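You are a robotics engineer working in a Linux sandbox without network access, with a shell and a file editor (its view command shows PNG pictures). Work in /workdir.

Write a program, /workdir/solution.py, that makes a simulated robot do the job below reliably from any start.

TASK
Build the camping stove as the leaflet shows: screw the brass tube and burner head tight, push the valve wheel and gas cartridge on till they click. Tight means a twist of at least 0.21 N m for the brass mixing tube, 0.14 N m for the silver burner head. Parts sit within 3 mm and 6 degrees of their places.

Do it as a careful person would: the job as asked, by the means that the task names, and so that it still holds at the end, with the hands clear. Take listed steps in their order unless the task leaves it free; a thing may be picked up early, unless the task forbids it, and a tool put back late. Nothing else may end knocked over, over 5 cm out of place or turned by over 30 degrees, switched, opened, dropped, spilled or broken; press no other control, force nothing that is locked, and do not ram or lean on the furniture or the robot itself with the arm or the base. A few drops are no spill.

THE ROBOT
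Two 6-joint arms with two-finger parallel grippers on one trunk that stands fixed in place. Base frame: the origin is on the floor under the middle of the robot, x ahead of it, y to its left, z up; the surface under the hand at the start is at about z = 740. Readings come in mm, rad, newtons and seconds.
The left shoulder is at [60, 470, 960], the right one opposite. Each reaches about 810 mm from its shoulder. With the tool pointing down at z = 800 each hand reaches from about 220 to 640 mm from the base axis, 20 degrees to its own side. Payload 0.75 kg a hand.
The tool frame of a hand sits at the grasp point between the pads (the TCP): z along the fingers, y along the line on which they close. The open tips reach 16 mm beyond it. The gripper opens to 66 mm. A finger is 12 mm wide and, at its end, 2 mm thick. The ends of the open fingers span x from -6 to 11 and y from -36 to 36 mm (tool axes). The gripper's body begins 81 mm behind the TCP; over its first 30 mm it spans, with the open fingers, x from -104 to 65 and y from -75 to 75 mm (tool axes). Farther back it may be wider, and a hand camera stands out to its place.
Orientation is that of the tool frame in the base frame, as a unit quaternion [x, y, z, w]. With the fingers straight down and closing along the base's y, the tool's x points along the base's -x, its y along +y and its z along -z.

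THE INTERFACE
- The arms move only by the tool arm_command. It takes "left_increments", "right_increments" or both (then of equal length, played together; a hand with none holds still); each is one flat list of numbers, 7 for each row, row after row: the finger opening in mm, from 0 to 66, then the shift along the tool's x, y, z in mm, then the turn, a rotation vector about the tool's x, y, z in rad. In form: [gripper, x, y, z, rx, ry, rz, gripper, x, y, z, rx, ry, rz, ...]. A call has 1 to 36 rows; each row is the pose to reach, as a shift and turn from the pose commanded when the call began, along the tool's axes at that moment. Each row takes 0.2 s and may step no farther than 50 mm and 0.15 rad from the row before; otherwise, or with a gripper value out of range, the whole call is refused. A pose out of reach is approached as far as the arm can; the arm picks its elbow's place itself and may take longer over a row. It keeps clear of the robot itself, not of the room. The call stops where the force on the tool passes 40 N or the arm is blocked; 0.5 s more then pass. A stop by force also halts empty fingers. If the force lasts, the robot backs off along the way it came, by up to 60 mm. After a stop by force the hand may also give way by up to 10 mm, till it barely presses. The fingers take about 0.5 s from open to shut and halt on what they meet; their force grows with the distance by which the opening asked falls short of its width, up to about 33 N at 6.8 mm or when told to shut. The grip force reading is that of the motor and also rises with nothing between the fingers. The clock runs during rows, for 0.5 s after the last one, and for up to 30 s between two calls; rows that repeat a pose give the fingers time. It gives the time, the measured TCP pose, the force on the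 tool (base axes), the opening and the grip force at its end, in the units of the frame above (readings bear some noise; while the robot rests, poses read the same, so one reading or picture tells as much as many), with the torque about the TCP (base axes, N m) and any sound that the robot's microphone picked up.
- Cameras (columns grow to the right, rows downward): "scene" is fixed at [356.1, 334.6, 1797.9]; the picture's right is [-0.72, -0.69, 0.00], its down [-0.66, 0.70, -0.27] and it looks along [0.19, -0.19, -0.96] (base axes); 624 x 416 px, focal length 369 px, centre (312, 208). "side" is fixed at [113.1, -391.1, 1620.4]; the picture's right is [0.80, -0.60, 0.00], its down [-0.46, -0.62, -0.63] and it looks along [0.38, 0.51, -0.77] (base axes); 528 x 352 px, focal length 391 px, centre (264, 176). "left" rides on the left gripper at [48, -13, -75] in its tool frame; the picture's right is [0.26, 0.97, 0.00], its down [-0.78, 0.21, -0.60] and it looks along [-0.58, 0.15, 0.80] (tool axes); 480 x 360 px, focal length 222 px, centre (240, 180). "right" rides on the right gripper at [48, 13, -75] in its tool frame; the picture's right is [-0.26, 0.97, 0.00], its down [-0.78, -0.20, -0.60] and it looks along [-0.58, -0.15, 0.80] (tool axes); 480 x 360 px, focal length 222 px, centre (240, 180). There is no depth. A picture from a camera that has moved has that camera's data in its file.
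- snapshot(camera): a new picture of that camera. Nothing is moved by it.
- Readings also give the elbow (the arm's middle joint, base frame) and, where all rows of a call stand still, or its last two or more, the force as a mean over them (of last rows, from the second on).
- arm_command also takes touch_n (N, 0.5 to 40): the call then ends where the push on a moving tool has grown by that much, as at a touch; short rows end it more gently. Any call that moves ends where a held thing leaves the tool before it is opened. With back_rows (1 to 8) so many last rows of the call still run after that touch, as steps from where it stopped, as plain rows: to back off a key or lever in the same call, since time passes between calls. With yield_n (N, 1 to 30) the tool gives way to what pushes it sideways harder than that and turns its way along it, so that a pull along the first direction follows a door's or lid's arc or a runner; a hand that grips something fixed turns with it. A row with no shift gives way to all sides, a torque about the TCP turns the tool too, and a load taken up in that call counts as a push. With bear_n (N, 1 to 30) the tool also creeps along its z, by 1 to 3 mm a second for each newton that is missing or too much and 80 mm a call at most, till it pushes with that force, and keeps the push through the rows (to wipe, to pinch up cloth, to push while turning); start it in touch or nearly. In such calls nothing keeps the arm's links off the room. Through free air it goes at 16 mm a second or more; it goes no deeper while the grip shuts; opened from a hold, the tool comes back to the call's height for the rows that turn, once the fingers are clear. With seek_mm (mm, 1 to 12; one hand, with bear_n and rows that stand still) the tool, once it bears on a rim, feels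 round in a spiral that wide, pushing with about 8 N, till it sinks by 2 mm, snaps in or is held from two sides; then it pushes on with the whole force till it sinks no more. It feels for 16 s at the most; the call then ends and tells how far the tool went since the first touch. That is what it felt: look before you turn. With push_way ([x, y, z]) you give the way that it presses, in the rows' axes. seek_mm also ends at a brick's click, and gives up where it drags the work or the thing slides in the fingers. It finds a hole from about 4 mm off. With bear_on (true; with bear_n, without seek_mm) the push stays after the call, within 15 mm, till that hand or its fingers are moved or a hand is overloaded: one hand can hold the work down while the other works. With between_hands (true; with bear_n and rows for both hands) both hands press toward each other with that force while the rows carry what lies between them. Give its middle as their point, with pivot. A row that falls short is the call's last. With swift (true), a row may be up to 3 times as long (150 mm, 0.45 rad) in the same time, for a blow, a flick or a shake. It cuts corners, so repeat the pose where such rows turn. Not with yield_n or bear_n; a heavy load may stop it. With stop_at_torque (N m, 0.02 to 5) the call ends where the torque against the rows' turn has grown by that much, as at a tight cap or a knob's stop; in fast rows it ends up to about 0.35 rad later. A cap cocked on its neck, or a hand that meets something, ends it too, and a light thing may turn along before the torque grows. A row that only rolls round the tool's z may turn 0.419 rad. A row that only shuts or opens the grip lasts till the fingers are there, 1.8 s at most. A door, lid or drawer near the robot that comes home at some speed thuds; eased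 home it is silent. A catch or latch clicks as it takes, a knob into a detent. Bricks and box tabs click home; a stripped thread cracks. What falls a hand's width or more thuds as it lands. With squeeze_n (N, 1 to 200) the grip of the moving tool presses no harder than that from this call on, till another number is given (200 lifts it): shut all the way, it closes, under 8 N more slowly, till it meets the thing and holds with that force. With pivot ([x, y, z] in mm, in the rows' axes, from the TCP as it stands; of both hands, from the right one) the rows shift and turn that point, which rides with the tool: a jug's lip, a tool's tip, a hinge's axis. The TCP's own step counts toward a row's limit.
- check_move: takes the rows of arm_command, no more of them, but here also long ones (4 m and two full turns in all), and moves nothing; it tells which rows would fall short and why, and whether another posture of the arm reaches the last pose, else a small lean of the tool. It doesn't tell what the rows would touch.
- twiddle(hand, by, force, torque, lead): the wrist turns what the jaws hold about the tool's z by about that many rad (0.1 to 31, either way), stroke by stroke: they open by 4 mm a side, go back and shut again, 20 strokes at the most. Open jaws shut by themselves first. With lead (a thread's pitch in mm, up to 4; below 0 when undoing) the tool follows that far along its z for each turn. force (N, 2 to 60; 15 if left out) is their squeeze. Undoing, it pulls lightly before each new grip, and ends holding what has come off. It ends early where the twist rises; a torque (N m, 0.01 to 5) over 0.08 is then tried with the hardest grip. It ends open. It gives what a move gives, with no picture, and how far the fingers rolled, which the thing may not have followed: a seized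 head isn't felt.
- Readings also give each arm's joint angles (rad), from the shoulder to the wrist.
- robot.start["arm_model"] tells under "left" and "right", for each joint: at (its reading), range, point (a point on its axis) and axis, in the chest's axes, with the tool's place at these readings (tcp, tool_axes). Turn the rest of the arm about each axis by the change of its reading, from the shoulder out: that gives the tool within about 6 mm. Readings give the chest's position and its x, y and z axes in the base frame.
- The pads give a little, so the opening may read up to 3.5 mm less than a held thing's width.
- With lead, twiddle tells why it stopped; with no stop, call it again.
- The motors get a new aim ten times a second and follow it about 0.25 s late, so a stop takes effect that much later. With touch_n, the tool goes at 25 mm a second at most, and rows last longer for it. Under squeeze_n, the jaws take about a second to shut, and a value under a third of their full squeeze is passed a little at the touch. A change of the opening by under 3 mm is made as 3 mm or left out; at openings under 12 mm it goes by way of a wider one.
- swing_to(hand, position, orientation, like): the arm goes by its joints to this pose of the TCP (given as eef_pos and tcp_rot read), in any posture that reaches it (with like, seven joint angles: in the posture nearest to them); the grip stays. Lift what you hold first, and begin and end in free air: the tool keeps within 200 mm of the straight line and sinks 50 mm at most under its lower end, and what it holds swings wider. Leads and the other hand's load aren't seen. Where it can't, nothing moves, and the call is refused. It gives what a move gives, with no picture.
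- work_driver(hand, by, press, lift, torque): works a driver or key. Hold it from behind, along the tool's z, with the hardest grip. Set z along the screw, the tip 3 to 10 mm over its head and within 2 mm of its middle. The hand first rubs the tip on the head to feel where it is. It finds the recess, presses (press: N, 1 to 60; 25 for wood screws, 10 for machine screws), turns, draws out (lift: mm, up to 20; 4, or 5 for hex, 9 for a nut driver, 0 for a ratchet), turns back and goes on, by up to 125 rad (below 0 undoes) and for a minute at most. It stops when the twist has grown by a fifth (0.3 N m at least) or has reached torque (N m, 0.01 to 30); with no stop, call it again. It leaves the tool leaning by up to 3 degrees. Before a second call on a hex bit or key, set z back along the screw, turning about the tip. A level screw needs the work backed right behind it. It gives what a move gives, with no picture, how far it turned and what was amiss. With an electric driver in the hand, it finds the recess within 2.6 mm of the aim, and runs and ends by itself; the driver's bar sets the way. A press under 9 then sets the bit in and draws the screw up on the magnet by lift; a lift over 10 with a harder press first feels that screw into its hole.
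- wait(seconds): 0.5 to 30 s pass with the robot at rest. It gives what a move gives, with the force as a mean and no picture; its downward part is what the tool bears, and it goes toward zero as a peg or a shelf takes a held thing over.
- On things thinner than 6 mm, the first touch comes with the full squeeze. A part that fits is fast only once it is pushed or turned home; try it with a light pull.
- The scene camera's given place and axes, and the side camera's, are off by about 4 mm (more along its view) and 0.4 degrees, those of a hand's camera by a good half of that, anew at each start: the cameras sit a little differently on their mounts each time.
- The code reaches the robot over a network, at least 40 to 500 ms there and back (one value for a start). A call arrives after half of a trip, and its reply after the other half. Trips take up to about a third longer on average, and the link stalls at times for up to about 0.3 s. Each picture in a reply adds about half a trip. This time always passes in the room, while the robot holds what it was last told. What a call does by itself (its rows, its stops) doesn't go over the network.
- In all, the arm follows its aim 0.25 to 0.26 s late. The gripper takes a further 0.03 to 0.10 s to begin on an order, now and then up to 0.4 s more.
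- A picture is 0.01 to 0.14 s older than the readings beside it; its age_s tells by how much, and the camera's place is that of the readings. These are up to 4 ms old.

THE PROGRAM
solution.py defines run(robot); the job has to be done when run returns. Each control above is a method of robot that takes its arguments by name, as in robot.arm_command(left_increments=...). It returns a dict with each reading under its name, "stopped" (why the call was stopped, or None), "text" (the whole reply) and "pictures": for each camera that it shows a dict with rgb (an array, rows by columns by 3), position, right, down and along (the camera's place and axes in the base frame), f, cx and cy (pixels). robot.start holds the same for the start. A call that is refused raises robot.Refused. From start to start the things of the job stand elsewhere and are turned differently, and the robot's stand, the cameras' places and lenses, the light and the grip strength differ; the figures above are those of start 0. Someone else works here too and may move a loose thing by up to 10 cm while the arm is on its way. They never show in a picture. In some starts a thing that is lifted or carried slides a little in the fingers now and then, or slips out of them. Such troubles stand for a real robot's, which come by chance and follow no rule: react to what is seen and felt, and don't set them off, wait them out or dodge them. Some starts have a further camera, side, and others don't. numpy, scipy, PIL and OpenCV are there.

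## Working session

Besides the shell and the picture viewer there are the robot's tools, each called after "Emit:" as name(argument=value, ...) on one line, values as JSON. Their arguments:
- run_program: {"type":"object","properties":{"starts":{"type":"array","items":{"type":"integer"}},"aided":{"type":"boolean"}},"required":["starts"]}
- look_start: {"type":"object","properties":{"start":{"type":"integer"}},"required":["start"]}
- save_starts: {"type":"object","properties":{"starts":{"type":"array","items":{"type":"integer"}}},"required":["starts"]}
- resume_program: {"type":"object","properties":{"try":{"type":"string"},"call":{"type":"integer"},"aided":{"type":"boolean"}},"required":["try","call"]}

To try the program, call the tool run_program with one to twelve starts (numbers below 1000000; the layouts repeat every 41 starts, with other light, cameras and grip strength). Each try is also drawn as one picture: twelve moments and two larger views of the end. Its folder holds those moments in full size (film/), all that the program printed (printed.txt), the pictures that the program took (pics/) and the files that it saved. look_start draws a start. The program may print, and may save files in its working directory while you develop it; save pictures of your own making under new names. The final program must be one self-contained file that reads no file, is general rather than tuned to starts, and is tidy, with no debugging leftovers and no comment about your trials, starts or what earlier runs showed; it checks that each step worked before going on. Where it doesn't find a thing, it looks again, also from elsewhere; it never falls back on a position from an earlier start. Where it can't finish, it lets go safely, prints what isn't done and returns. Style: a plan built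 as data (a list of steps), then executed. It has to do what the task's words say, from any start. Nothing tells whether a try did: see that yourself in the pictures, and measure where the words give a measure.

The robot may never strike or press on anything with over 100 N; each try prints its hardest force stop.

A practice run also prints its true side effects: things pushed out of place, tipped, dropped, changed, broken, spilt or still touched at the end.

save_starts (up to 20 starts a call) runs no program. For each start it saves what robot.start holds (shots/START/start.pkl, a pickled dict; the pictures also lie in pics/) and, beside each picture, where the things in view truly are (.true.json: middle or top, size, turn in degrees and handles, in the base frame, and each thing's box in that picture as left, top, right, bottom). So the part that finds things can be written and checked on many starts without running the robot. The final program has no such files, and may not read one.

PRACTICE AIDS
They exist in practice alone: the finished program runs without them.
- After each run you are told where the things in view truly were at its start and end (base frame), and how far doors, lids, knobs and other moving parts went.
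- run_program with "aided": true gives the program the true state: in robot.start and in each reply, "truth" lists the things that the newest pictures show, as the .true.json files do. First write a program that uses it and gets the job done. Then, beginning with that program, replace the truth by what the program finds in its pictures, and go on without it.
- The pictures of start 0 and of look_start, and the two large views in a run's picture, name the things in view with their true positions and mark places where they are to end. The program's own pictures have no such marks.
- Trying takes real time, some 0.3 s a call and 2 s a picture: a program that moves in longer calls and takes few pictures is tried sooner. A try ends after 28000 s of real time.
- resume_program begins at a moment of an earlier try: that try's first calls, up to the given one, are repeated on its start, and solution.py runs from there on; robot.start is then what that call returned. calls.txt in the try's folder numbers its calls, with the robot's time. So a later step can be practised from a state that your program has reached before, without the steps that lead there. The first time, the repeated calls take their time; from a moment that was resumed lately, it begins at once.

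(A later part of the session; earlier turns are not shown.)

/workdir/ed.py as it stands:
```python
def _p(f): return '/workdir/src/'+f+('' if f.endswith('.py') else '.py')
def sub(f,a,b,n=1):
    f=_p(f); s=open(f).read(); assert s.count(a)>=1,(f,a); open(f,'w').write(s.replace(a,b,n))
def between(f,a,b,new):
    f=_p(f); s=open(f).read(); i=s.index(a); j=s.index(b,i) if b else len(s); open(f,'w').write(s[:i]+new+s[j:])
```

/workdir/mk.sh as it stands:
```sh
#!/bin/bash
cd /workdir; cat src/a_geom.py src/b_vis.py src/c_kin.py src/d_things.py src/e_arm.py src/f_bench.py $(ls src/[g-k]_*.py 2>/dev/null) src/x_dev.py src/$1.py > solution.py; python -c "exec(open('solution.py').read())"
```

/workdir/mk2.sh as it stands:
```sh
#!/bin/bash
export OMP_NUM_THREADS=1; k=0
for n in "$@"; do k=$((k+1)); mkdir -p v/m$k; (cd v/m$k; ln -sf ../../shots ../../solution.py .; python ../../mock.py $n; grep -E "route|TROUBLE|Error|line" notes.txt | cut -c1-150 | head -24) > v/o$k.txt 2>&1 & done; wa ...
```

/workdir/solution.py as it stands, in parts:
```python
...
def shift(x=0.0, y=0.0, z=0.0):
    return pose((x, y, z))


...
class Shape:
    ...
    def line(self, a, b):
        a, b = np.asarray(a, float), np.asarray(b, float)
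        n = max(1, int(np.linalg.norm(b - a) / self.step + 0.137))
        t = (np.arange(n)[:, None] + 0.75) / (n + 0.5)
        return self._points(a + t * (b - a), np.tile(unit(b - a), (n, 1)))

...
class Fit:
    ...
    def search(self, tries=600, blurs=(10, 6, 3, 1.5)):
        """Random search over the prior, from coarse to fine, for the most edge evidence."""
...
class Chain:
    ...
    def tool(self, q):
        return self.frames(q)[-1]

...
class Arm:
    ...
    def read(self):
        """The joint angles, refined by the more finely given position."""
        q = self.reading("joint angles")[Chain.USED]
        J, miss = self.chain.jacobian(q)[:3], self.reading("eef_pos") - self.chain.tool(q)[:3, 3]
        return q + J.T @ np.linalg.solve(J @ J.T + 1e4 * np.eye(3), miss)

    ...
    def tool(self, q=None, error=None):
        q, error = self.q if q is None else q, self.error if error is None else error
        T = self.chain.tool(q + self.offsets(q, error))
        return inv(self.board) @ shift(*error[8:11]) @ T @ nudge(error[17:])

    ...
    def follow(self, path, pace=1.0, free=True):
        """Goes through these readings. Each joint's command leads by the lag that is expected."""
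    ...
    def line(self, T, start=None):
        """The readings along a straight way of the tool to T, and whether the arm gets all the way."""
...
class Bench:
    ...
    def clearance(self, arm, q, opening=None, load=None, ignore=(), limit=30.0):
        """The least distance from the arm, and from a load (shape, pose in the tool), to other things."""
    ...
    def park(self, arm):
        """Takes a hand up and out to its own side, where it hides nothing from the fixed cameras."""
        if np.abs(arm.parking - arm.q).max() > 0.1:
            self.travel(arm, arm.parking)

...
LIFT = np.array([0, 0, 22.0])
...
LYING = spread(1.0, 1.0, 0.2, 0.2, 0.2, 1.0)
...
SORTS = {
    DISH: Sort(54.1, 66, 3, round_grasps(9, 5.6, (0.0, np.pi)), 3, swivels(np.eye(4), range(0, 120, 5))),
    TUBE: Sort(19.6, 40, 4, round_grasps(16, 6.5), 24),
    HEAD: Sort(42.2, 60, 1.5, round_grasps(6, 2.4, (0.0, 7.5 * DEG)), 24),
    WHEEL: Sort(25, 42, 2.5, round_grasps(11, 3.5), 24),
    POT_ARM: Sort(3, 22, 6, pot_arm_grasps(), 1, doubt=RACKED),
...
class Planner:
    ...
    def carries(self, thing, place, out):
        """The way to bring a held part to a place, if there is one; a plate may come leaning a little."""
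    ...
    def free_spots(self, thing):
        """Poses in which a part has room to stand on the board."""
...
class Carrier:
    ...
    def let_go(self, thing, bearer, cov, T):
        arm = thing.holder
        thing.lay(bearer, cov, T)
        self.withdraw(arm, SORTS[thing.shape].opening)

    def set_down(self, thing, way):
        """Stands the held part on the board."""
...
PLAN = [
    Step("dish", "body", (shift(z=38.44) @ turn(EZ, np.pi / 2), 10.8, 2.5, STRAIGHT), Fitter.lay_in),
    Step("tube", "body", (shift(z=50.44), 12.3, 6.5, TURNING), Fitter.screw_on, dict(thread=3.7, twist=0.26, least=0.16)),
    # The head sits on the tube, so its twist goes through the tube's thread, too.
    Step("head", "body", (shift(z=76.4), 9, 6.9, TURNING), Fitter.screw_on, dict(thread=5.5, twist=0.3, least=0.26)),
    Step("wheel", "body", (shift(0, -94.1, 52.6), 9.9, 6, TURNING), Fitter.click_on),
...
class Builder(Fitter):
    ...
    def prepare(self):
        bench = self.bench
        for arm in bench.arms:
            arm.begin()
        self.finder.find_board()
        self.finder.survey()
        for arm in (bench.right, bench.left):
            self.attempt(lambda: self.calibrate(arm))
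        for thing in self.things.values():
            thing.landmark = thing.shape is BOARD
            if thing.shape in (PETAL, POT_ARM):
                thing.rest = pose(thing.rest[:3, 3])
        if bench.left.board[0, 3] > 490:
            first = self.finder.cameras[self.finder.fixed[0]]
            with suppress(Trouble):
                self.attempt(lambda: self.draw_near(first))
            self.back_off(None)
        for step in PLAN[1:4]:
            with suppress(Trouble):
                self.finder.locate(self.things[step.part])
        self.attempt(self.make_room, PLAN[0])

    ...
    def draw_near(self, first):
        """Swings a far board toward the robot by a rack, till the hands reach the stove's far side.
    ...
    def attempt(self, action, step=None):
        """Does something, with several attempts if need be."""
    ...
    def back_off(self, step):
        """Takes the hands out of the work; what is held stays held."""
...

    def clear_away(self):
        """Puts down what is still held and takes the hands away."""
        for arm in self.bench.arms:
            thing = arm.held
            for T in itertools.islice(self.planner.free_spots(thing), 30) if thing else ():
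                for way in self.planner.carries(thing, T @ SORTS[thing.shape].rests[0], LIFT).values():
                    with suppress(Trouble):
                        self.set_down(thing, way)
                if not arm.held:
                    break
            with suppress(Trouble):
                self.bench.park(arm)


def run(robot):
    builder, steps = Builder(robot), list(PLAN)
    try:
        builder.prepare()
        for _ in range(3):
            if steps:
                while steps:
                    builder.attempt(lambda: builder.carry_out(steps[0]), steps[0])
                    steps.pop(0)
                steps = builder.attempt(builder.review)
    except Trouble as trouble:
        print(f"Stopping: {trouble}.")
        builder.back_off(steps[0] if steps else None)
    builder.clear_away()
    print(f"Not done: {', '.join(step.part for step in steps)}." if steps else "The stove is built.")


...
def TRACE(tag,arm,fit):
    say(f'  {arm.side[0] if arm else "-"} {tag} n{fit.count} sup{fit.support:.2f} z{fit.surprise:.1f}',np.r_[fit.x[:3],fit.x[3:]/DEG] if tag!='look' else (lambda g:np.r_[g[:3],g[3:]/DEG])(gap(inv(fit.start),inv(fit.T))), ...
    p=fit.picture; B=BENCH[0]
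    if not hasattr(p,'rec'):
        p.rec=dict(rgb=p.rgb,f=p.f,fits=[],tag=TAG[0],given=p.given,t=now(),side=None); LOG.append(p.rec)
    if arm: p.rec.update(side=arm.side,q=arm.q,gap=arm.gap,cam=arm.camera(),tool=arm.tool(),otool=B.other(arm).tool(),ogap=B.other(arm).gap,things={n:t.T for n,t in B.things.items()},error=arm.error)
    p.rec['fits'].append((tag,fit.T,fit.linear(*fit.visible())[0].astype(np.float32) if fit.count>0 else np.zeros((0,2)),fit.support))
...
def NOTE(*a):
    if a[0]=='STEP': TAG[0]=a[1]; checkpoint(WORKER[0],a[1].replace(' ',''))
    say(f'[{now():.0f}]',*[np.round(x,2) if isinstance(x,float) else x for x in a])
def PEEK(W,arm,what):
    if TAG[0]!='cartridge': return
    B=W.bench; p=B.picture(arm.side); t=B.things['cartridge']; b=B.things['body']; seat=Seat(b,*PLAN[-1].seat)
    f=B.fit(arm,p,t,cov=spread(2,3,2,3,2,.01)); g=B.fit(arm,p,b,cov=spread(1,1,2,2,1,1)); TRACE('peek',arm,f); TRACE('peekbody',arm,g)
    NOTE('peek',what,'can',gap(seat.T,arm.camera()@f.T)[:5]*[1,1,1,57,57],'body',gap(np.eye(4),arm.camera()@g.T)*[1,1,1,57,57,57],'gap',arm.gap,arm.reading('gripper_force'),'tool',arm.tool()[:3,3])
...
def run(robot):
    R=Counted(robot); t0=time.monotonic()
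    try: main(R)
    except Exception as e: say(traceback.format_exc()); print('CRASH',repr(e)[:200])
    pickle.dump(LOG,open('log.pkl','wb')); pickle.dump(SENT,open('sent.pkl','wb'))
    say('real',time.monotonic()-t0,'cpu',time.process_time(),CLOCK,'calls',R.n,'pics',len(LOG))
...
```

View /workdir/runs/046_start621/film.png

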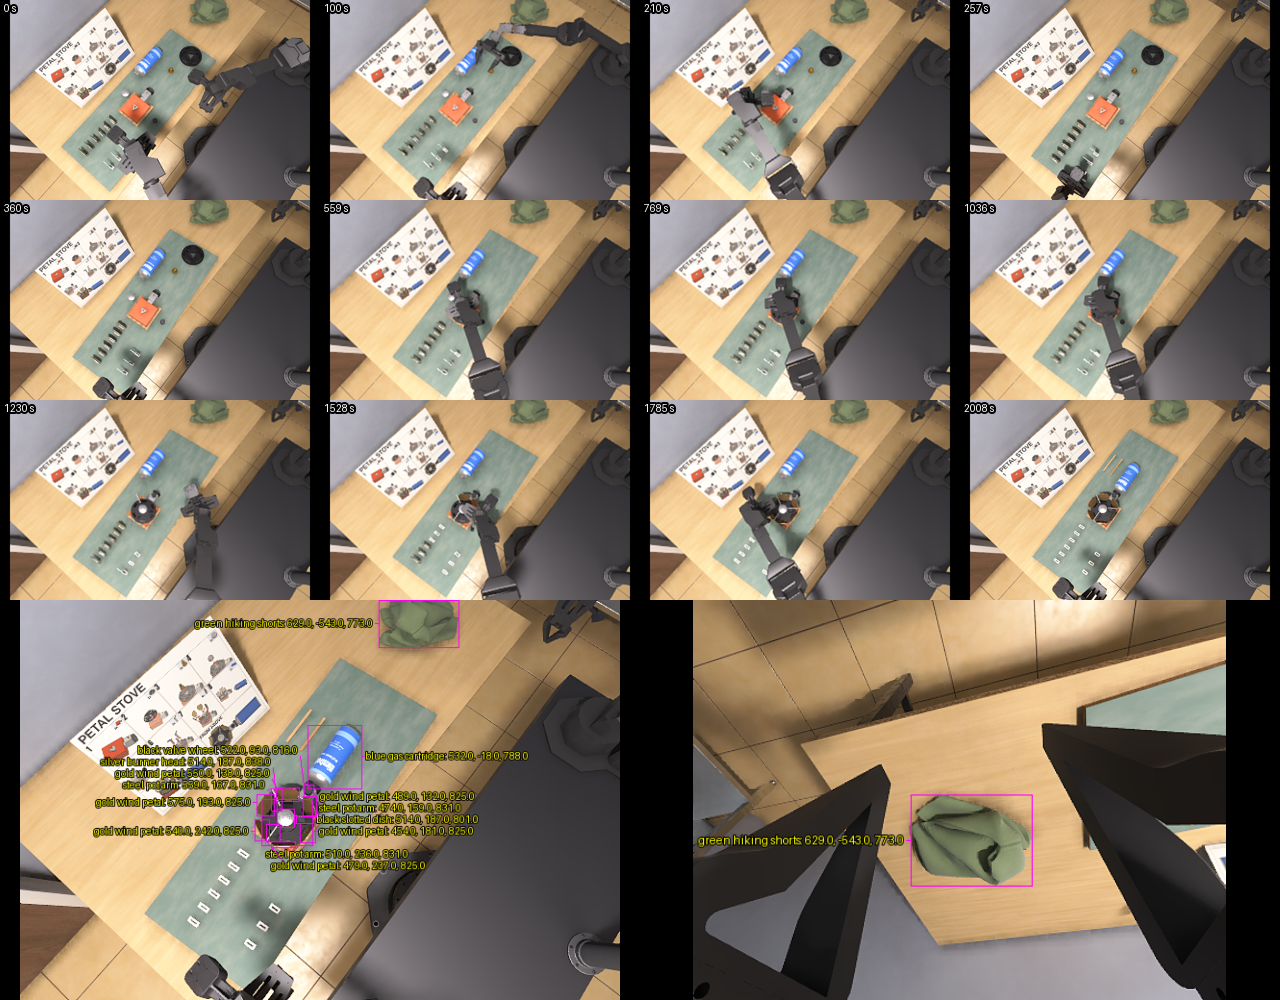

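```bash
cd /workdir; python - <<'E'
from ed import *
sub('j_plan','''            with suppress(Trouble):
                self.attempt(lambda: self.draw_near(first))
            self.back_off(None)
''','''            try:
                self.attempt(lambda: self.draw_near(first))
            except Trouble as trouble:
                print(f"Going on with the board where it is: {trouble}.")
                self.back_off(None)
''')
between('j_plan','    def clear_away(self):','def run(robot):','''    def put_away(self, thing):
        """Stands a held part on a free spot; failing that, lowers it as far as there is room and lets go there."""
        arm = thing.holder
        for T in itertools.islice(self.planner.free_spots(thing), 30):
            for way in self.planner.carries(thing, T @ SORTS[thing.shape].rests[0], LIFT).values():
                with suppress(Trouble):
                    self.set_down(thing, way)
            if not arm.held:
                return
        path = arm.line(shift(z=-thing.height) @ arm.tool())[0]
        path = list(itertools.takewhile(lambda q: self.bench.clearance(arm, q, load=(thing.shape, thing.rest)) > -2, path))
        if path:
            with suppress(Stopped):
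                arm.follow(path, pace=0.3, free=False)
        self.let_go(thing, None, LYING, thing.T)

    def clear_away(self):
        """Puts down what is still held and takes the hands away."""
        for arm in self.bench.arms:
            with suppress(Trouble):
                if arm.held:
                    self.put_away(arm.held)
            with suppress(Trouble):
                self.bench.park(arm)


''')
E
cat > mkfinal.py <<'E'
"""builds the tidy solution.py: no dev hooks"""
import glob,re,sys
head='''"""Builds the camping stove as its leaflet shows.

The parts are found by fitting their edges to the cameras' pictures. The same pictures teach each arm how its
readings err. PLAN, near the end, lists the leaflet's steps; run carries them out and checks each of them.
"""
'''
s=head+''.join(open(f).read() for f in sorted(glob.glob('/workdir/src/[a-k]_*.py')))
s=''.join(l for l in s.splitlines(True) if not re.match(r'\s*(NOTE|TRACE|PEEK)\(',l))
assert not re.search('NOTE|TRACE|PEEK|pickle|open\(',s)
compile(s,'solution.py','exec')
open(sys.argv[1] if len(sys.argv)>1 else '/workdir/solution.py','w').write(s)
E
python mkfinal.py v/final.py; wc v/final.py; python -m pyflakes v/final.py 2>&1 | head; awk 'length>125' v/final.py | wc -l; awk 'length>120' v/final.py | wc -l; ls runs/046_start621; cat summ.py | head -20; ./mk.sh e14; ./mk2.sh 3 1 2>&1 | tail -8 | cut -c1-200
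```

```text
  2349  14436 115451 v/final.py
python3.13: No module named pyflakes
1
14
calls.txt
ck_cartridge.pkl
ck_dish.pkl
ck_head.pkl
ck_petal1.pkl
ck_petal2.pkl
ck_petal3.pkl
ck_petal4.pkl
ck_petal5.pkl
ck_petal6+.pkl
ck_petal6.pkl
ck_potarm1.pkl
ck_potarm2.pkl
ck_potarm3.pkl
ck_review.pkl
ck_tube.pkl
ck_wheel+.pkl
ck_wheel.pkl
film
film.png
log.pkl
notes.txt
pics
printed.txt
sent.pkl
solution.py
"""python summ.py RUN : one line per start and step"""
import sys,glob,re,numpy as np
for d in sorted(glob.glob(f'runs/{sys.argv[1]}*')):
    L=open(d+'/notes.txt').read().split('\n'); out=[]; cur=None
    for i,l in enumerate(L):
        m=re.match(r'\[(\d+)\] STEP (.*)',l)
        if m: cur=dict(n=m[2].replace('pot arm ','a').replace('petal ','p')[:4],tries=0,sup=[],z=0,few=0,t=m[1]); out.append(cur)
        if not cur: continue
        if ' tight ' in l:
            m=re.search(r'n(\d+) sup([\d.]+) z([\d.]+)',L[i+1]); cur['tries']+=.5
            if m: cur['sup'].append(float(m[2])); cur['z']=max(cur['z'],float(m[3]))
    print(d[-7:],' '.join(f"{c['n']}:{c['tries']:.0f}/{min(c['sup'],default=0):.2f}/{c['z']:.1f}" for c in out))
The stove is built.
start 3 calls 438 pics 132 robot s 1334 cpu 77
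Trying again: the cartridge doesn't click.
The stove is built.
start 1 calls 467 pics 137 robot s 1421 cpu 76
[921] route 0 13
[937] route 9 0
[1357] TROUBLE the cartridge doesn't click/workdir/mkfinal.py:11: SyntaxWarning: invalid escape sequence '\('
  assert not re.search('NOTE|TRACE|PEEK|pickle|open\(',s)
```

Emit:
run_program(starts=[697,698,699,702,704,705,706,707,709,712,717,722])

```text
start 697: the program ran to its end; ended at 2230 s after 955 calls; force stops 0; side effects: none; picture: runs/050_start697/film.png
truly, at the start (base frame, mm): black slotted dish middle [527.0, -259.0, 763.0], turned 161.0 degrees; steel pot arm middle [474.0, 439.0, 789.0], turned 0.0 degrees; steel pot arm middle [474.0, 389.0, 789.0], turned 0.0 degrees; steel pot arm middle [474.0, 339.0, 789.0], turned 0.0 degrees; gold wind petal middle [608.0, 474.0, 784.0], turned 0.0 degrees; gold wind petal middle [608.0, 434.0, 784.0], turned 0.0 degrees; gold wind petal middle [608.0, 394.0, 784.0], turned 0.0 degrees; gold wind petal middle [608.0, 354.0, 784.0], turned 0.0 degrees; gold wind petal middle [608.0, 314.0, 784.0], turned 0.0 degrees; gold wind petal middle [608.0, 274.0, 784.0], turned 0.0 degrees; brass mixing tube middle [519.0, -102.0, 772.0], turned -129.0 degrees; silver burner head middle [538.0, -22.0, 762.0], turned -137.0 degrees; black valve wheel middle [410.0, -138.0, 763.0], turned 140.0 degrees; blue gas cartridge middle [673.0, -83.0, 787.0], turned -180.0 degrees; orange stove body middle [558.0, 116.0, 786.0], turned -90.0 degrees; stove board middle [558.0, 90.0, 753.0], turned -90.0 degrees
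truly, at the end (base frame, mm): black slotted dish middle [514.0, 137.0, 801.0], turned -85.0 degrees; steel pot arm middle [473.0, 108.0, 831.0], turned -145.0 degrees; steel pot arm middle [509.0, 186.0, 831.0], turned 95.0 degrees; steel pot arm middle [558.0, 116.0, 831.0], turned -25.0 degrees; gold wind petal middle [539.0, 192.0, 825.0], turned -25.0 degrees; gold wind petal middle [574.0, 142.0, 825.0], turned -85.0 degrees; gold wind petal middle [479.0, 187.0, 825.0], turned 35.0 degrees; gold wind petal middle [453.0, 131.0, 825.0], turned -85.0 degrees; gold wind petal middle [488.0, 81.0, 825.0], turned -25.0 degrees; gold wind petal middle [549.0, 87.0, 825.0], turned -145.0 degrees; brass mixing tube middle [513.0, 136.0, 823.0], turned -101.0 degrees; silver burner head middle [513.0, 136.0, 838.0], turned -114.0 degrees; black valve wheel middle [521.0, 43.0, 816.0], turned 55.0 degrees; blue gas cartridge middle [533.0, -69.0, 788.0], turned -174.0 degrees; green hiking shorts middle [629.0, -593.0, 773.0], its own corners (two of the hem, then the upper outer ends) [[581.0, -583.0, 741.0], [587.0, -700.0, 741.0], [696.0, -714.0, 745.0], [722.0, -565.0, 743.0]], the middle of its top edge [650.0, -669.0, 741.0], 19% lying open
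Trying again: the stove had stuck aslant in its nest.
The stove is built.

start 698: the program ran to its end; ended at 2653 s after 958 calls; force stops 0; side effects: none; picture: runs/050_start698/film.png
truly, at the start (base frame, mm): black slotted dish middle [454.0, -247.0, 763.0], turned 103.0 degrees; steel pot arm middle [474.0, 489.0, 789.0], turned 0.0 degrees; steel pot arm middle [474.0, 439.0, 789.0], turned 0.0 degrees; steel pot arm middle [474.0, 389.0, 789.0], turned 0.0 degrees; gold wind petal middle [608.0, 524.0, 784.0], turned 0.0 degrees; gold wind petal middle [608.0, 484.0, 784.0], turned 0.0 degrees; gold wind petal middle [608.0, 444.0, 784.0], turned 0.0 degrees; gold wind petal middle [608.0, 404.0, 784.0], turned 0.0 degrees; gold wind petal middle [608.0, 364.0, 784.0], turned 0.0 degrees; gold wind petal middle [608.0, 324.0, 784.0], turned 0.0 degrees; brass mixing tube middle [400.0, -40.0, 772.0], turned -145.0 degrees; silver burner head middle [516.0, -91.0, 762.0], turned 102.0 degrees; black valve wheel middle [576.0, -31.0, 763.0], turned 126.0 degrees; blue gas cartridge middle [673.0, -33.0, 787.0], turned -180.0 degrees; stove board middle [558.0, 140.0, 753.0], turned -90.0 degrees; orange stove body middle [558.0, 166.0, 786.0], turned -90.0 degrees
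truly, at the end (base frame, mm): black slotted dish middle [514.0, 186.0, 801.0], turned 35.0 degrees; steel pot arm middle [474.0, 158.0, 831.0], turned -146.0 degrees; steel pot arm middle [510.0, 236.0, 831.0], turned 95.0 degrees; steel pot arm middle [560.0, 166.0, 831.0], turned -24.0 degrees; gold wind petal middle [540.0, 241.0, 825.0], turned -25.0 degrees; gold wind petal middle [575.0, 191.0, 825.0], turned -85.0 degrees; gold wind petal middle [480.0, 236.0, 825.0], turned 35.0 degrees; gold wind petal middle [454.0, 181.0, 825.0], turned -85.0 degrees; gold wind petal middle [489.0, 131.0, 825.0], turned -25.0 degrees; gold wind petal middle [549.0, 137.0, 825.0], turned -145.0 degrees; brass mixing tube middle [514.0, 186.0, 823.0], turned -120.0 degrees; silver burner head middle [514.0, 186.0, 838.0], turned 130.0 degrees; black valve wheel middle [522.0, 93.0, 816.0], turned -171.0 degrees; blue gas cartridge middle [533.0, -19.0, 788.0], turned -174.0 degrees; green hiking shorts middle [629.0, -543.0, 773.0], its own corners (two of the hem, then the upper outer ends) [[581.0, -533.0, 741.0], [587.0, -650.0, 741.0], [696.0, -664.0, 745.0], [722.0, -515.0, 743.0]], the middle of its top edge [650.0, -619.0, 741.0], 19% lying open
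Trying again: the petal 5 doesn't go into its seat.
The stove is built.

start 699: the program ran to its end; ended at 2092 s after 923 calls; force stops 0; side effects: none; picture: runs/050_start699/film.png
truly, at the start (base frame, mm): black slotted dish middle [387.0, -260.0, 763.0], turned 160.0 degrees; steel pot arm middle [424.0, 439.0, 789.0], turned 0.0 degrees; steel pot arm middle [424.0, 389.0, 789.0], turned 0.0 degrees; steel pot arm middle [424.0, 339.0, 789.0], turned 0.0 degrees; gold wind petal middle [558.0, 474.0, 784.0], turned 0.0 degrees; gold wind petal middle [558.0, 434.0, 784.0], turned 0.0 degrees; gold wind petal middle [558.0, 394.0, 784.0], turned 0.0 degrees; gold wind petal middle [558.0, 354.0, 784.0], turned 0.0 degrees; gold wind petal middle [558.0, 314.0, 784.0], turned 0.0 degrees; gold wind petal middle [558.0, 274.0, 784.0], turned 0.0 degrees; brass mixing tube middle [361.0, 25.0, 772.0], turned -103.0 degrees; silver burner head middle [471.0, -80.0, 762.0], turned -102.0 degrees; black valve wheel middle [557.0, -133.0, 763.0], turned 66.0 degrees; blue gas cartridge middle [623.0, -83.0, 787.0], turned -180.0 degrees; stove board middle [508.0, 90.0, 753.0], turned -90.0 degrees; orange stove body middle [508.0, 116.0, 786.0], turned -90.0 degrees
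truly, at the end (base frame, mm): black slotted dish middle [464.0, 137.0, 801.0], turned -85.0 degrees; steel pot arm middle [424.0, 107.0, 831.0], turned -145.0 degrees; steel pot arm middle [460.0, 186.0, 831.0], turned 95.0 degrees; steel pot arm middle [509.0, 118.0, 831.0], turned -25.0 degrees; gold wind petal middle [490.0, 192.0, 825.0], turned -25.0 degrees; gold wind petal middle [525.0, 141.0, 825.0], turned -85.0 degrees; gold wind petal middle [430.0, 187.0, 825.0], turned 35.0 degrees; gold wind petal middle [403.0, 132.0, 825.0], turned -85.0 degrees; gold wind petal middle [438.0, 82.0, 825.0], turned -25.0 degrees; gold wind petal middle [498.0, 87.0, 825.0], turned -145.0 degrees; brass mixing tube middle [464.0, 137.0, 823.0], turned -107.0 degrees; silver burner head middle [464.0, 137.0, 838.0], turned -110.0 degrees; black valve wheel middle [472.0, 43.0, 816.0], turned 99.0 degrees; blue gas cartridge middle [482.0, -68.0, 788.0], turned 10.0 degrees; green hiking shorts middle [579.0, -593.0, 773.0], its own corners (two of the hem, then the upper outer ends) [[531.0, -583.0, 741.0], [537.0, -700.0, 741.0], [646.0, -714.0, 745.0], [672.0, -565.0, 743.0]], the middle of its top edge [600.0, -669.0, 741.0], 19% lying open
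Trying again: the stove had stuck aslant in its nest.
The stove is built.

start 702: the program ran to its end; ended at 2361 s after 971 calls; force stops 0; side effects: none; picture: runs/050_start702/film.png
truly, at the start (base frame, mm): black slotted dish middle [553.0, -306.0, 762.0], turned -139.0 degrees; steel pot arm middle [474.0, 489.0, 789.0], turned 0.0 degrees; steel pot arm middle [474.0, 439.0, 789.0], turned 0.0 degrees; steel pot arm middle [474.0, 389.0, 789.0], turned 0.0 degrees; gold wind petal middle [608.0, 524.0, 784.0], turned 0.0 degrees; gold wind petal middle [608.0, 484.0, 784.0], turned 0.0 degrees; gold wind petal middle [608.0, 444.0, 784.0], turned 0.0 degrees; gold wind petal middle [608.0, 404.0, 784.0], turned 0.0 degrees; gold wind petal middle [608.0, 364.0, 784.0], turned 0.0 degrees; gold wind petal middle [608.0, 324.0, 784.0], turned 0.0 degrees; brass mixing tube middle [438.0, 83.0, 772.0], turned -144.0 degrees; silver burner head middle [496.0, 34.0, 762.0], turned -88.0 degrees; black valve wheel middle [585.0, -26.0, 763.0], turned -179.0 degrees; blue gas cartridge middle [673.0, -33.0, 787.0], turned -180.0 degrees; orange stove body middle [558.0, 167.0, 786.0], turned -90.0 degrees; stove board middle [558.0, 140.0, 753.0], turned -90.0 degrees
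truly, at the end (base frame, mm): black slotted dish middle [513.0, 186.0, 801.0], turned -85.0 degrees; steel pot arm middle [473.0, 158.0, 831.0], turned -145.0 degrees; steel pot arm middle [509.0, 235.0, 831.0], turned 95.0 degrees; steel pot arm middle [558.0, 165.0, 831.0], turned -25.0 degrees; gold wind petal middle [539.0, 241.0, 825.0], turned -25.0 degrees; gold wind petal middle [574.0, 192.0, 825.0], turned -85.0 degrees; gold wind petal middle [478.0, 236.0, 825.0], turned 35.0 degrees; gold wind petal middle [453.0, 180.0, 825.0], turned -85.0 degrees; gold wind petal middle [488.0, 131.0, 825.0], turned -25.0 degrees; gold wind petal middle [548.0, 136.0, 825.0], turned -145.0 degrees; brass mixing tube middle [514.0, 186.0, 823.0], turned -127.0 degrees; silver burner head middle [514.0, 186.0, 838.0], turned -89.0 degrees; black valve wheel middle [522.0, 92.0, 816.0], turned 170.0 degrees; blue gas cartridge middle [533.0, -19.0, 788.0], turned -174.0 degrees; green hiking shorts middle [629.0, -543.0, 773.0], its own corners (two of the hem, then the upper outer ends) [[581.0, -533.0, 741.0], [587.0, -650.0, 741.0], [696.0, -664.0, 745.0], [722.0, -515.0, 743.0]], the middle of its top edge [650.0, -619.0, 741.0], 19% lying open
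Trying again: the stove had stuck aslant in its nest.
The stove is built.

start 704: the program ran to its end; ended at 2345 s after 955 calls; force stops 0; side effects: none; picture: runs/050_start704/film.png
truly, at the start (base frame, mm): black slotted dish middle [485.0, -407.0, 763.0], turned -158.0 degrees; steel pot arm middle [373.0, 339.0, 789.0], turned 0.0 degrees; steel pot arm middle [373.0, 289.0, 789.0], turned 0.0 degrees; steel pot arm middle [373.0, 239.0, 789.0], turned 0.0 degrees; gold wind petal middle [508.0, 374.0, 784.0], turned 0.0 degrees; gold wind petal middle [508.0, 334.0, 784.0], turned 0.0 degrees; gold wind petal middle [508.0, 294.0, 784.0], turned 0.0 degrees; gold wind petal middle [508.0, 254.0, 784.0], turned 0.0 degrees; gold wind petal middle [508.0, 214.0, 784.0], turned 0.0 degrees; gold wind petal middle [508.0, 174.0, 784.0], turned 0.0 degrees; brass mixing tube middle [474.0, -130.0, 772.0], turned -127.0 degrees; silver burner head middle [452.0, -200.0, 762.0], turned -18.0 degrees; black valve wheel middle [324.0, 12.0, 763.0], turned 75.0 degrees; blue gas cartridge middle [573.0, -183.0, 787.0], turned -180.0 degrees; orange stove body middle [458.0, 17.0, 786.0], turned -90.0 degrees; stove board middle [458.0, -10.0, 753.0], turned -90.0 degrees
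truly, at the end (base frame, mm): black slotted dish middle [458.0, 49.0, 801.0], turned 149.0 degrees; steel pot arm middle [415.0, 25.0, 831.0], turned -151.0 degrees; steel pot arm middle [459.0, 99.0, 831.0], turned 89.0 degrees; steel pot arm middle [501.0, 24.0, 831.0], turned -30.0 degrees; gold wind petal middle [489.0, 102.0, 825.0], turned -31.0 degrees; gold wind petal middle [519.0, 49.0, 825.0], turned -91.0 degrees; gold wind petal middle [428.0, 102.0, 825.0], turned -151.0 degrees; gold wind petal middle [398.0, 50.0, 825.0], turned -91.0 degrees; gold wind petal middle [428.0, -3.0, 825.0], turned -31.0 degrees; gold wind petal middle [489.0, -3.0, 825.0], turned -151.0 degrees; brass mixing tube middle [458.0, 50.0, 823.0], turned -111.0 degrees; silver burner head middle [458.0, 50.0, 838.0], turned 52.0 degrees; black valve wheel middle [458.0, -44.0, 816.0], turned 14.0 degrees; blue gas cartridge middle [457.0, -156.0, 788.0], turned 161.0 degrees; green hiking shorts middle [529.0, -692.0, 773.0], its own corners (two of the hem, then the upper outer ends) [[482.0, -682.0, 741.0], [487.0, -799.0, 741.0], [596.0, -814.0, 745.0], [622.0, -665.0, 743.0]], the middle of its top edge [551.0, -769.0, 741.0], 19% lying open
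Trying again: the petal 2 doesn't go into its seat.
The stove is built.

start 705: the program ran to its end; ended at 2713 s after 1063 calls; force stops 0; side effects: none; picture: runs/050_start705/film.png
truly, at the start (base frame, mm): black slotted dish middle [476.0, -485.0, 763.0], turned 84.0 degrees; steel pot arm middle [423.0, 289.0, 789.0], turned 0.0 degrees; steel pot arm middle [423.0, 239.0, 789.0], turned 0.0 degrees; steel pot arm middle [423.0, 189.0, 789.0], turned 0.0 degrees; gold wind petal middle [558.0, 324.0, 784.0], turned 0.0 degrees; gold wind petal middle [558.0, 284.0, 784.0], turned 0.0 degrees; gold wind petal middle [558.0, 244.0, 784.0], turned 0.0 degrees; gold wind petal middle [558.0, 204.0, 784.0], turned 0.0 degrees; gold wind petal middle [558.0, 164.0, 784.0], turned 0.0 degrees; gold wind petal middle [558.0, 124.0, 784.0], turned 0.0 degrees; brass mixing tube middle [377.0, -6.0, 772.0], turned 68.0 degrees; silver burner head middle [408.0, -83.0, 762.0], turned -163.0 degrees; black valve wheel middle [520.0, -167.0, 763.0], turned -139.0 degrees; blue gas cartridge middle [623.0, -233.0, 787.0], turned -180.0 degrees; orange stove body middle [508.0, -33.0, 786.0], turned -90.0 degrees; stove board middle [508.0, -60.0, 753.0], turned -90.0 degrees
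truly, at the end (base frame, mm): black slotted dish middle [463.0, -12.0, 801.0], turned 35.0 degrees; steel pot arm middle [423.0, -40.0, 831.0], turned -144.0 degrees; steel pot arm middle [458.0, 37.0, 831.0], turned 96.0 degrees; steel pot arm middle [508.0, -31.0, 831.0], turned -25.0 degrees; gold wind petal middle [488.0, 43.0, 825.0], turned -25.0 degrees; gold wind petal middle [523.0, -6.0, 825.0], turned -85.0 degrees; gold wind petal middle [427.0, 38.0, 825.0], turned -145.0 degrees; gold wind petal middle [402.0, -18.0, 825.0], turned -85.0 degrees; gold wind petal middle [437.0, -67.0, 825.0], turned -25.0 degrees; gold wind petal middle [497.0, -62.0, 825.0], turned -145.0 degrees; brass mixing tube middle [463.0, -12.0, 823.0], turned 41.0 degrees; silver burner head middle [463.0, -12.0, 838.0], turned 169.0 degrees; black valve wheel middle [471.0, -105.0, 816.0], turned -90.0 degrees; blue gas cartridge middle [481.0, -217.0, 788.0], turned 37.0 degrees
The stove is built.

start 706: the program ran to its end; ended at 2865 s after 1085 calls; force stops 0; side effects: none; picture: runs/050_start706/film.png
truly, at the start (base frame, mm): black slotted dish middle [520.0, -360.0, 763.0], turned 167.0 degrees; steel pot arm middle [474.0, 389.0, 789.0], turned 0.0 degrees; steel pot arm middle [474.0, 339.0, 789.0], turned 0.0 degrees; steel pot arm middle [474.0, 289.0, 789.0], turned 0.0 degrees; gold wind petal middle [608.0, 424.0, 784.0], turned 0.0 degrees; gold wind petal middle [608.0, 384.0, 784.0], turned 0.0 degrees; gold wind petal middle [608.0, 344.0, 784.0], turned 0.0 degrees; gold wind petal middle [608.0, 304.0, 784.0], turned 0.0 degrees; gold wind petal middle [608.0, 264.0, 784.0], turned 0.0 degrees; gold wind petal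 middle [608.0, 224.0, 784.0], turned 0.0 degrees; brass mixing tube middle [584.0, -153.0, 772.0], turned -55.0 degrees; silver burner head middle [411.0, -197.0, 762.0], turned -136.0 degrees; black valve wheel middle [448.0, 24.0, 763.0], turned 88.0 degrees; blue gas cartridge middle [673.0, -133.0, 787.0], turned -180.0 degrees; orange stove body middle [558.0, 66.0, 786.0], turned -90.0 degrees; stove board middle [558.0, 40.0, 753.0], turned -90.0 degrees
truly, at the end (base frame, mm): black slotted dish middle [515.0, 88.0, 801.0], turned -86.0 degrees; steel pot arm middle [473.0, 60.0, 831.0], turned -146.0 degrees; steel pot arm middle [510.0, 138.0, 831.0], turned 94.0 degrees; steel pot arm middle [559.0, 66.0, 831.0], turned -26.0 degrees; gold wind petal middle [540.0, 143.0, 825.0], turned -26.0 degrees; gold wind petal middle [575.0, 93.0, 825.0], turned -86.0 degrees; gold wind petal middle [480.0, 138.0, 825.0], turned 34.0 degrees; gold wind petal middle [454.0, 83.0, 825.0], turned -86.0 degrees; gold wind petal middle [489.0, 33.0, 825.0], turned -26.0 degrees; gold wind petal middle [549.0, 38.0, 825.0], turned -146.0 degrees; brass mixing tube middle [515.0, 88.0, 823.0], turned -51.0 degrees; silver burner head middle [515.0, 88.0, 838.0], turned -109.0 degrees; black valve wheel middle [522.0, -6.0, 816.0], turned 92.0 degrees; blue gas cartridge middle [533.0, -117.0, 788.0], turned -174.0 degrees
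Trying again: the petal 1 doesn't go into its seat.
Trying again: the petal 4 doesn't go into its seat.
The stove is built.

start 707: the program ran to its end; ended at 2779 s after 997 calls; force stops 0; side effects: none; picture: runs/050_start707/film.png
truly, at the start (base frame, mm): black slotted dish middle [508.0, -430.0, 763.0], turned -19.0 degrees; steel pot arm middle [374.0, 289.0, 789.0], turned 0.0 degrees; steel pot arm middle [374.0, 239.0, 789.0], turned 0.0 degrees; steel pot arm middle [374.0, 189.0, 789.0], turned 0.0 degrees; gold wind petal middle [508.0, 324.0, 784.0], turned 0.0 degrees; gold wind petal middle [508.0, 284.0, 784.0], turned 0.0 degrees; gold wind petal middle [508.0, 244.0, 784.0], turned 0.0 degrees; gold wind petal middle [508.0, 204.0, 784.0], turned 0.0 degrees; gold wind petal middle [508.0, 164.0, 784.0], turned 0.0 degrees; gold wind petal middle [508.0, 124.0, 784.0], turned 0.0 degrees; brass mixing tube middle [317.0, -346.0, 772.0], turned 5.0 degrees; silver burner head middle [448.0, -222.0, 762.0], turned 2.0 degrees; black valve wheel middle [396.0, -317.0, 763.0], turned 99.0 degrees; blue gas cartridge middle [573.0, -233.0, 787.0], turned -180.0 degrees; orange stove body middle [458.0, -34.0, 786.0], turned -90.0 degrees; stove board middle [458.0, -60.0, 753.0], turned -90.0 degrees
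truly, at the end (base frame, mm): black slotted dish middle [459.0, 1.0, 801.0], turned -90.0 degrees; steel pot arm middle [416.0, -24.0, 831.0], turned -150.0 degrees; steel pot arm middle [459.0, 50.0, 831.0], turned 91.0 degrees; steel pot arm middle [502.0, -24.0, 831.0], turned -30.0 degrees; gold wind petal middle [489.0, 54.0, 825.0], turned -30.0 degrees; gold wind petal middle [520.0, 1.0, 825.0], turned -90.0 degrees; gold wind petal middle [428.0, 53.0, 825.0], turned -150.0 degrees; gold wind petal middle [398.0, 0.0, 825.0], turned -90.0 degrees; gold wind petal middle [429.0, -52.0, 825.0], turned -30.0 degrees; gold wind petal middle [490.0, -51.0, 825.0], turned -149.0 degrees; brass mixing tube middle [458.0, 1.0, 823.0], turned -107.0 degrees; silver burner head middle [458.0, 1.0, 838.0], turned -48.0 degrees; black valve wheel middle [458.0, -93.0, 816.0], turned 128.0 degrees; blue gas cartridge middle [458.0, -205.0, 788.0], turned 180.0 degrees; green hiking shorts middle [529.0, -743.0, 773.0], its own corners (two of the hem, then the upper outer ends) [[481.0, -733.0, 741.0], [487.0, -850.0, 741.0], [596.0, -864.0, 745.0], [622.0, -715.0, 743.0]], the middle of its top edge [550.0, -819.0, 741.0], 19% lying open
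Trying again: the petal 5 doesn't go into its seat.
The stove is built.

start 709: the program ran to its end; ended at 2353 s after 842 calls; force stops 1, the hardest at 40 N; side effects: none; picture: runs/050_start709/film.png
truly, at the start (base frame, mm): black slotted dish middle [328.0, -184.0, 763.0], turned 84.0 degrees; steel pot arm middle [374.0, 489.0, 789.0], turned 0.0 degrees; steel pot arm middle [374.0, 439.0, 789.0], turned 0.0 degrees; steel pot arm middle [374.0, 389.0, 789.0], turned 0.0 degrees; gold wind petal middle [508.0, 524.0, 784.0], turned 0.0 degrees; gold wind petal middle [508.0, 484.0, 784.0], turned 0.0 degrees; gold wind petal middle [508.0, 444.0, 784.0], turned 0.0 degrees; gold wind petal middle [508.0, 404.0, 784.0], turned 0.0 degrees; gold wind petal middle [508.0, 364.0, 784.0], turned 0.0 degrees; gold wind petal middle [508.0, 324.0, 784.0], turned 0.0 degrees; brass mixing tube middle [394.0, 27.0, 772.0], turned 141.0 degrees; silver burner head middle [301.0, -19.0, 762.0], turned -29.0 degrees; black valve wheel middle [470.0, -97.0, 763.0], turned 13.0 degrees; blue gas cartridge middle [573.0, -33.0, 787.0], turned -180.0 degrees; orange stove body middle [458.0, 166.0, 786.0], turned -90.0 degrees; stove board middle [458.0, 140.0, 753.0], turned -90.0 degrees
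truly, at the end (base frame, mm): black slotted dish middle [459.0, 201.0, 801.0], turned 30.0 degrees; steel pot arm middle [415.0, 176.0, 831.0], turned -150.0 degrees; steel pot arm middle [459.0, 250.0, 831.0], turned 90.0 degrees; steel pot arm middle [501.0, 175.0, 831.0], turned -30.0 degrees; gold wind petal middle [489.0, 253.0, 825.0], turned -30.0 degrees; gold wind petal middle [519.0, 200.0, 825.0], turned -90.0 degrees; gold wind petal middle [429.0, 254.0, 825.0], turned 30.0 degrees; gold wind petal middle [398.0, 201.0, 825.0], turned -90.0 degrees; gold wind petal middle [428.0, 148.0, 825.0], turned -30.0 degrees; gold wind petal middle [489.0, 148.0, 825.0], turned 30.0 degrees; brass mixing tube middle [459.0, 200.0, 823.0], turned 144.0 degrees; silver burner head middle [459.0, 200.0, 838.0], turned -12.0 degrees; black valve wheel middle [458.0, 106.0, 816.0], turned 53.0 degrees; blue gas cartridge middle [458.0, -6.0, 788.0], turned 180.0 degrees; green hiking shorts middle [529.0, -543.0, 773.0], its own corners (two of the hem, then the upper outer ends) [[481.0, -533.0, 741.0], [487.0, -650.0, 741.0], [596.0, -664.0, 745.0], [622.0, -515.0, 743.0]], the middle of its top edge [550.0, -619.0, 741.0], 19% lying open; orange stove body middle [459.0, 167.0, 787.0], turned -90.0 degrees
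Trying again: the stove had stuck aslant in its nest.
The stove is built.

start 712: the program ran to its end; ended at 2046 s after 841 calls; force stops 0; side effects: none; picture: runs/050_start712/film.png
truly, at the start (base frame, mm): black slotted dish middle [431.0, -276.0, 763.0], turned -152.0 degrees; steel pot arm middle [323.0, 439.0, 789.0], turned 0.0 degrees; steel pot arm middle [323.0, 389.0, 789.0], turned 0.0 degrees; steel pot arm middle [323.0, 339.0, 789.0], turned 0.0 degrees; gold wind petal middle [458.0, 474.0, 784.0], turned 0.0 degrees; gold wind petal middle [458.0, 434.0, 784.0], turned 0.0 degrees; gold wind petal middle [458.0, 394.0, 784.0], turned 0.0 degrees; gold wind petal middle [458.0, 354.0, 784.0], turned 0.0 degrees; gold wind petal middle [458.0, 314.0, 784.0], turned 0.0 degrees; gold wind petal middle [458.0, 274.0, 784.0], turned 0.0 degrees; brass mixing tube middle [352.0, -150.0, 772.0], turned -23.0 degrees; silver burner head middle [319.0, 68.0, 762.0], turned 174.0 degrees; black valve wheel middle [431.0, -70.0, 763.0], turned 20.0 degrees; blue gas cartridge middle [523.0, -83.0, 787.0], turned -180.0 degrees; stove board middle [408.0, 90.0, 753.0], turned -90.0 degrees; orange stove body middle [408.0, 117.0, 786.0], turned -90.0 degrees
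truly, at the end (base frame, mm): black slotted dish middle [408.0, 151.0, 801.0], turned -90.0 degrees; steel pot arm middle [364.0, 127.0, 831.0], turned -150.0 degrees; steel pot arm middle [408.0, 200.0, 831.0], turned 91.0 degrees; steel pot arm middle [450.0, 125.0, 831.0], turned -29.0 degrees; gold wind petal middle [438.0, 203.0, 825.0], turned -30.0 degrees; gold wind petal middle [469.0, 151.0, 825.0], turned -90.0 degrees; gold wind petal middle [377.0, 203.0, 825.0], turned 30.0 degrees; gold wind petal middle [347.0, 150.0, 825.0], turned -90.0 degrees; gold wind petal middle [378.0, 98.0, 825.0], turned -30.0 degrees; gold wind petal middle [439.0, 98.0, 825.0], turned 30.0 degrees; brass mixing tube middle [408.0, 150.0, 823.0], turned -14.0 degrees; silver burner head middle [408.0, 150.0, 838.0], turned -162.0 degrees; black valve wheel middle [409.0, 56.0, 816.0], turned 36.0 degrees; blue gas cartridge middle [410.0, -55.0, 788.0], turned 163.0 degrees; green hiking shorts middle [479.0, -592.0, 773.0], its own corners (two of the hem, then the upper outer ends) [[432.0, -582.0, 741.0], [437.0, -699.0, 741.0], [546.0, -714.0, 745.0], [572.0, -565.0, 743.0]], the middle of its top edge [501.0, -669.0, 741.0], 19% lying open
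Trying again: the stove had stuck aslant in its nest.
The stove is built.

start 717: the program ran to its end; ended at 2535 s after 966 calls; force stops 0; side effects: none; picture: runs/050_start717/film.png
truly, at the start (base frame, mm): black slotted dish middle [315.0, -332.0, 763.0], turned -46.0 degrees; steel pot arm middle [324.0, 339.0, 789.0], turned 0.0 degrees; steel pot arm middle [324.0, 289.0, 789.0], turned 0.0 degrees; steel pot arm middle [324.0, 239.0, 789.0], turned 0.0 degrees; gold wind petal middle [458.0, 374.0, 784.0], turned 0.0 degrees; gold wind petal middle [458.0, 334.0, 784.0], turned 0.0 degrees; gold wind petal middle [458.0, 294.0, 784.0], turned 0.0 degrees; gold wind petal middle [458.0, 254.0, 784.0], turned 0.0 degrees; gold wind petal middle [458.0, 214.0, 784.0], turned 0.0 degrees; gold wind petal middle [458.0, 174.0, 784.0], turned 0.0 degrees; brass mixing tube middle [322.0, -20.0, 772.0], turned 168.0 degrees; silver burner head middle [337.0, -204.0, 762.0], turned -5.0 degrees; black valve wheel middle [282.0, -161.0, 763.0], turned -101.0 degrees; blue gas cartridge middle [523.0, -183.0, 787.0], turned -180.0 degrees; orange stove body middle [408.0, 16.0, 786.0], turned -90.0 degrees; stove board middle [408.0, -10.0, 753.0], turned -90.0 degrees
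truly, at the end (base frame, mm): black slotted dish middle [408.0, 50.0, 801.0], turned 150.0 degrees; steel pot arm middle [365.0, 25.0, 831.0], turned -150.0 degrees; steel pot arm middle [409.0, 100.0, 831.0], turned 90.0 degrees; steel pot arm middle [451.0, 25.0, 831.0], turned -31.0 degrees; gold wind petal middle [439.0, 102.0, 825.0], turned -30.0 degrees; gold wind petal middle [469.0, 50.0, 825.0], turned -90.0 degrees; gold wind petal middle [378.0, 103.0, 825.0], turned -150.0 degrees; gold wind petal middle [347.0, 50.0, 825.0], turned -90.0 degrees; gold wind petal middle [377.0, -2.0, 825.0], turned -30.0 degrees; gold wind petal middle [438.0, -3.0, 825.0], turned -150.0 degrees; brass mixing tube middle [409.0, 50.0, 823.0], turned 108.0 degrees; silver burner head middle [409.0, 50.0, 838.0], turned -51.0 degrees; black valve wheel middle [408.0, -44.0, 816.0], turned -87.0 degrees; blue gas cartridge middle [409.0, -156.0, 788.0], turned -179.0 degrees; green hiking shorts middle [479.0, -693.0, 773.0], its own corners (two of the hem, then the upper outer ends) [[431.0, -683.0, 741.0], [437.0, -800.0, 741.0], [546.0, -814.0, 745.0], [572.0, -665.0, 743.0]], the middle of its top edge [500.0, -769.0, 741.0], 19% lying open
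The stove is built.

start 722: the program ran to its end; ended at 2414 s after 953 calls; force stops 0; side effects: none; picture: runs/050_start722/film.png
truly, at the start (base frame, mm): black slotted dish middle [398.0, -405.0, 763.0], turned -90.0 degrees; steel pot arm middle [324.0, 289.0, 789.0], turned 0.0 degrees; steel pot arm middle [324.0, 239.0, 789.0], turned 0.0 degrees; steel pot arm middle [324.0, 189.0, 789.0], turned 0.0 degrees; gold wind petal middle [458.0, 324.0, 784.0], turned 0.0 degrees; gold wind petal middle [458.0, 284.0, 784.0], turned 0.0 degrees; gold wind petal middle [458.0, 244.0, 784.0], turned 0.0 degrees; gold wind petal middle [458.0, 204.0, 784.0], turned 0.0 degrees; gold wind petal middle [458.0, 164.0, 784.0], turned 0.0 degrees; gold wind petal middle [458.0, 124.0, 784.0], turned 0.0 degrees; brass mixing tube middle [442.0, -258.0, 772.0], turned 86.0 degrees; silver burner head middle [301.0, -18.0, 762.0], turned -3.0 degrees; black valve wheel middle [357.0, -254.0, 763.0], turned -37.0 degrees; blue gas cartridge middle [523.0, -233.0, 787.0], turned -180.0 degrees; orange stove body middle [408.0, -34.0, 786.0], turned -90.0 degrees; stove board middle [408.0, -60.0, 753.0], turned -90.0 degrees
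truly, at the end (base frame, mm): black slotted dish middle [408.0, 1.0, 801.0], turned -89.0 degrees; steel pot arm middle [365.0, -24.0, 831.0], turned -151.0 degrees; steel pot arm middle [408.0, 50.0, 831.0], turned 91.0 degrees; steel pot arm middle [451.0, -23.0, 831.0], turned -29.0 degrees; gold wind petal middle [438.0, 54.0, 825.0], turned -29.0 degrees; gold wind petal middle [469.0, 1.0, 825.0], turned -89.0 degrees; gold wind petal middle [377.0, 53.0, 825.0], turned -149.0 degrees; gold wind petal middle [347.0, 1.0, 825.0], turned -89.0 degrees; gold wind petal middle [378.0, -52.0, 825.0], turned -29.0 degrees; gold wind petal middle [439.0, -51.0, 825.0], turned -149.0 degrees; brass mixing tube middle [408.0, 1.0, 823.0], turned 109.0 degrees; silver burner head middle [408.0, 1.0, 838.0], turned -16.0 degrees; black valve wheel middle [407.0, -93.0, 816.0], turned -7.0 degrees; blue gas cartridge middle [408.0, -205.0, 788.0], turned 65.0 degrees; green hiking shorts middle [479.0, -743.0, 773.0], its own corners (two of the hem, then the upper outer ends) [[431.0, -733.0, 741.0], [437.0, -850.0, 741.0], [546.0, -864.0, 745.0], [572.0, -715.0, 743.0]], the middle of its top edge [500.0, -819.0, 741.0], 19% lying open
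Trying again: the petal 1 doesn't go into its seat.
Trying again: the petal 2 doesn't go into its seat.
The stove is built.
```

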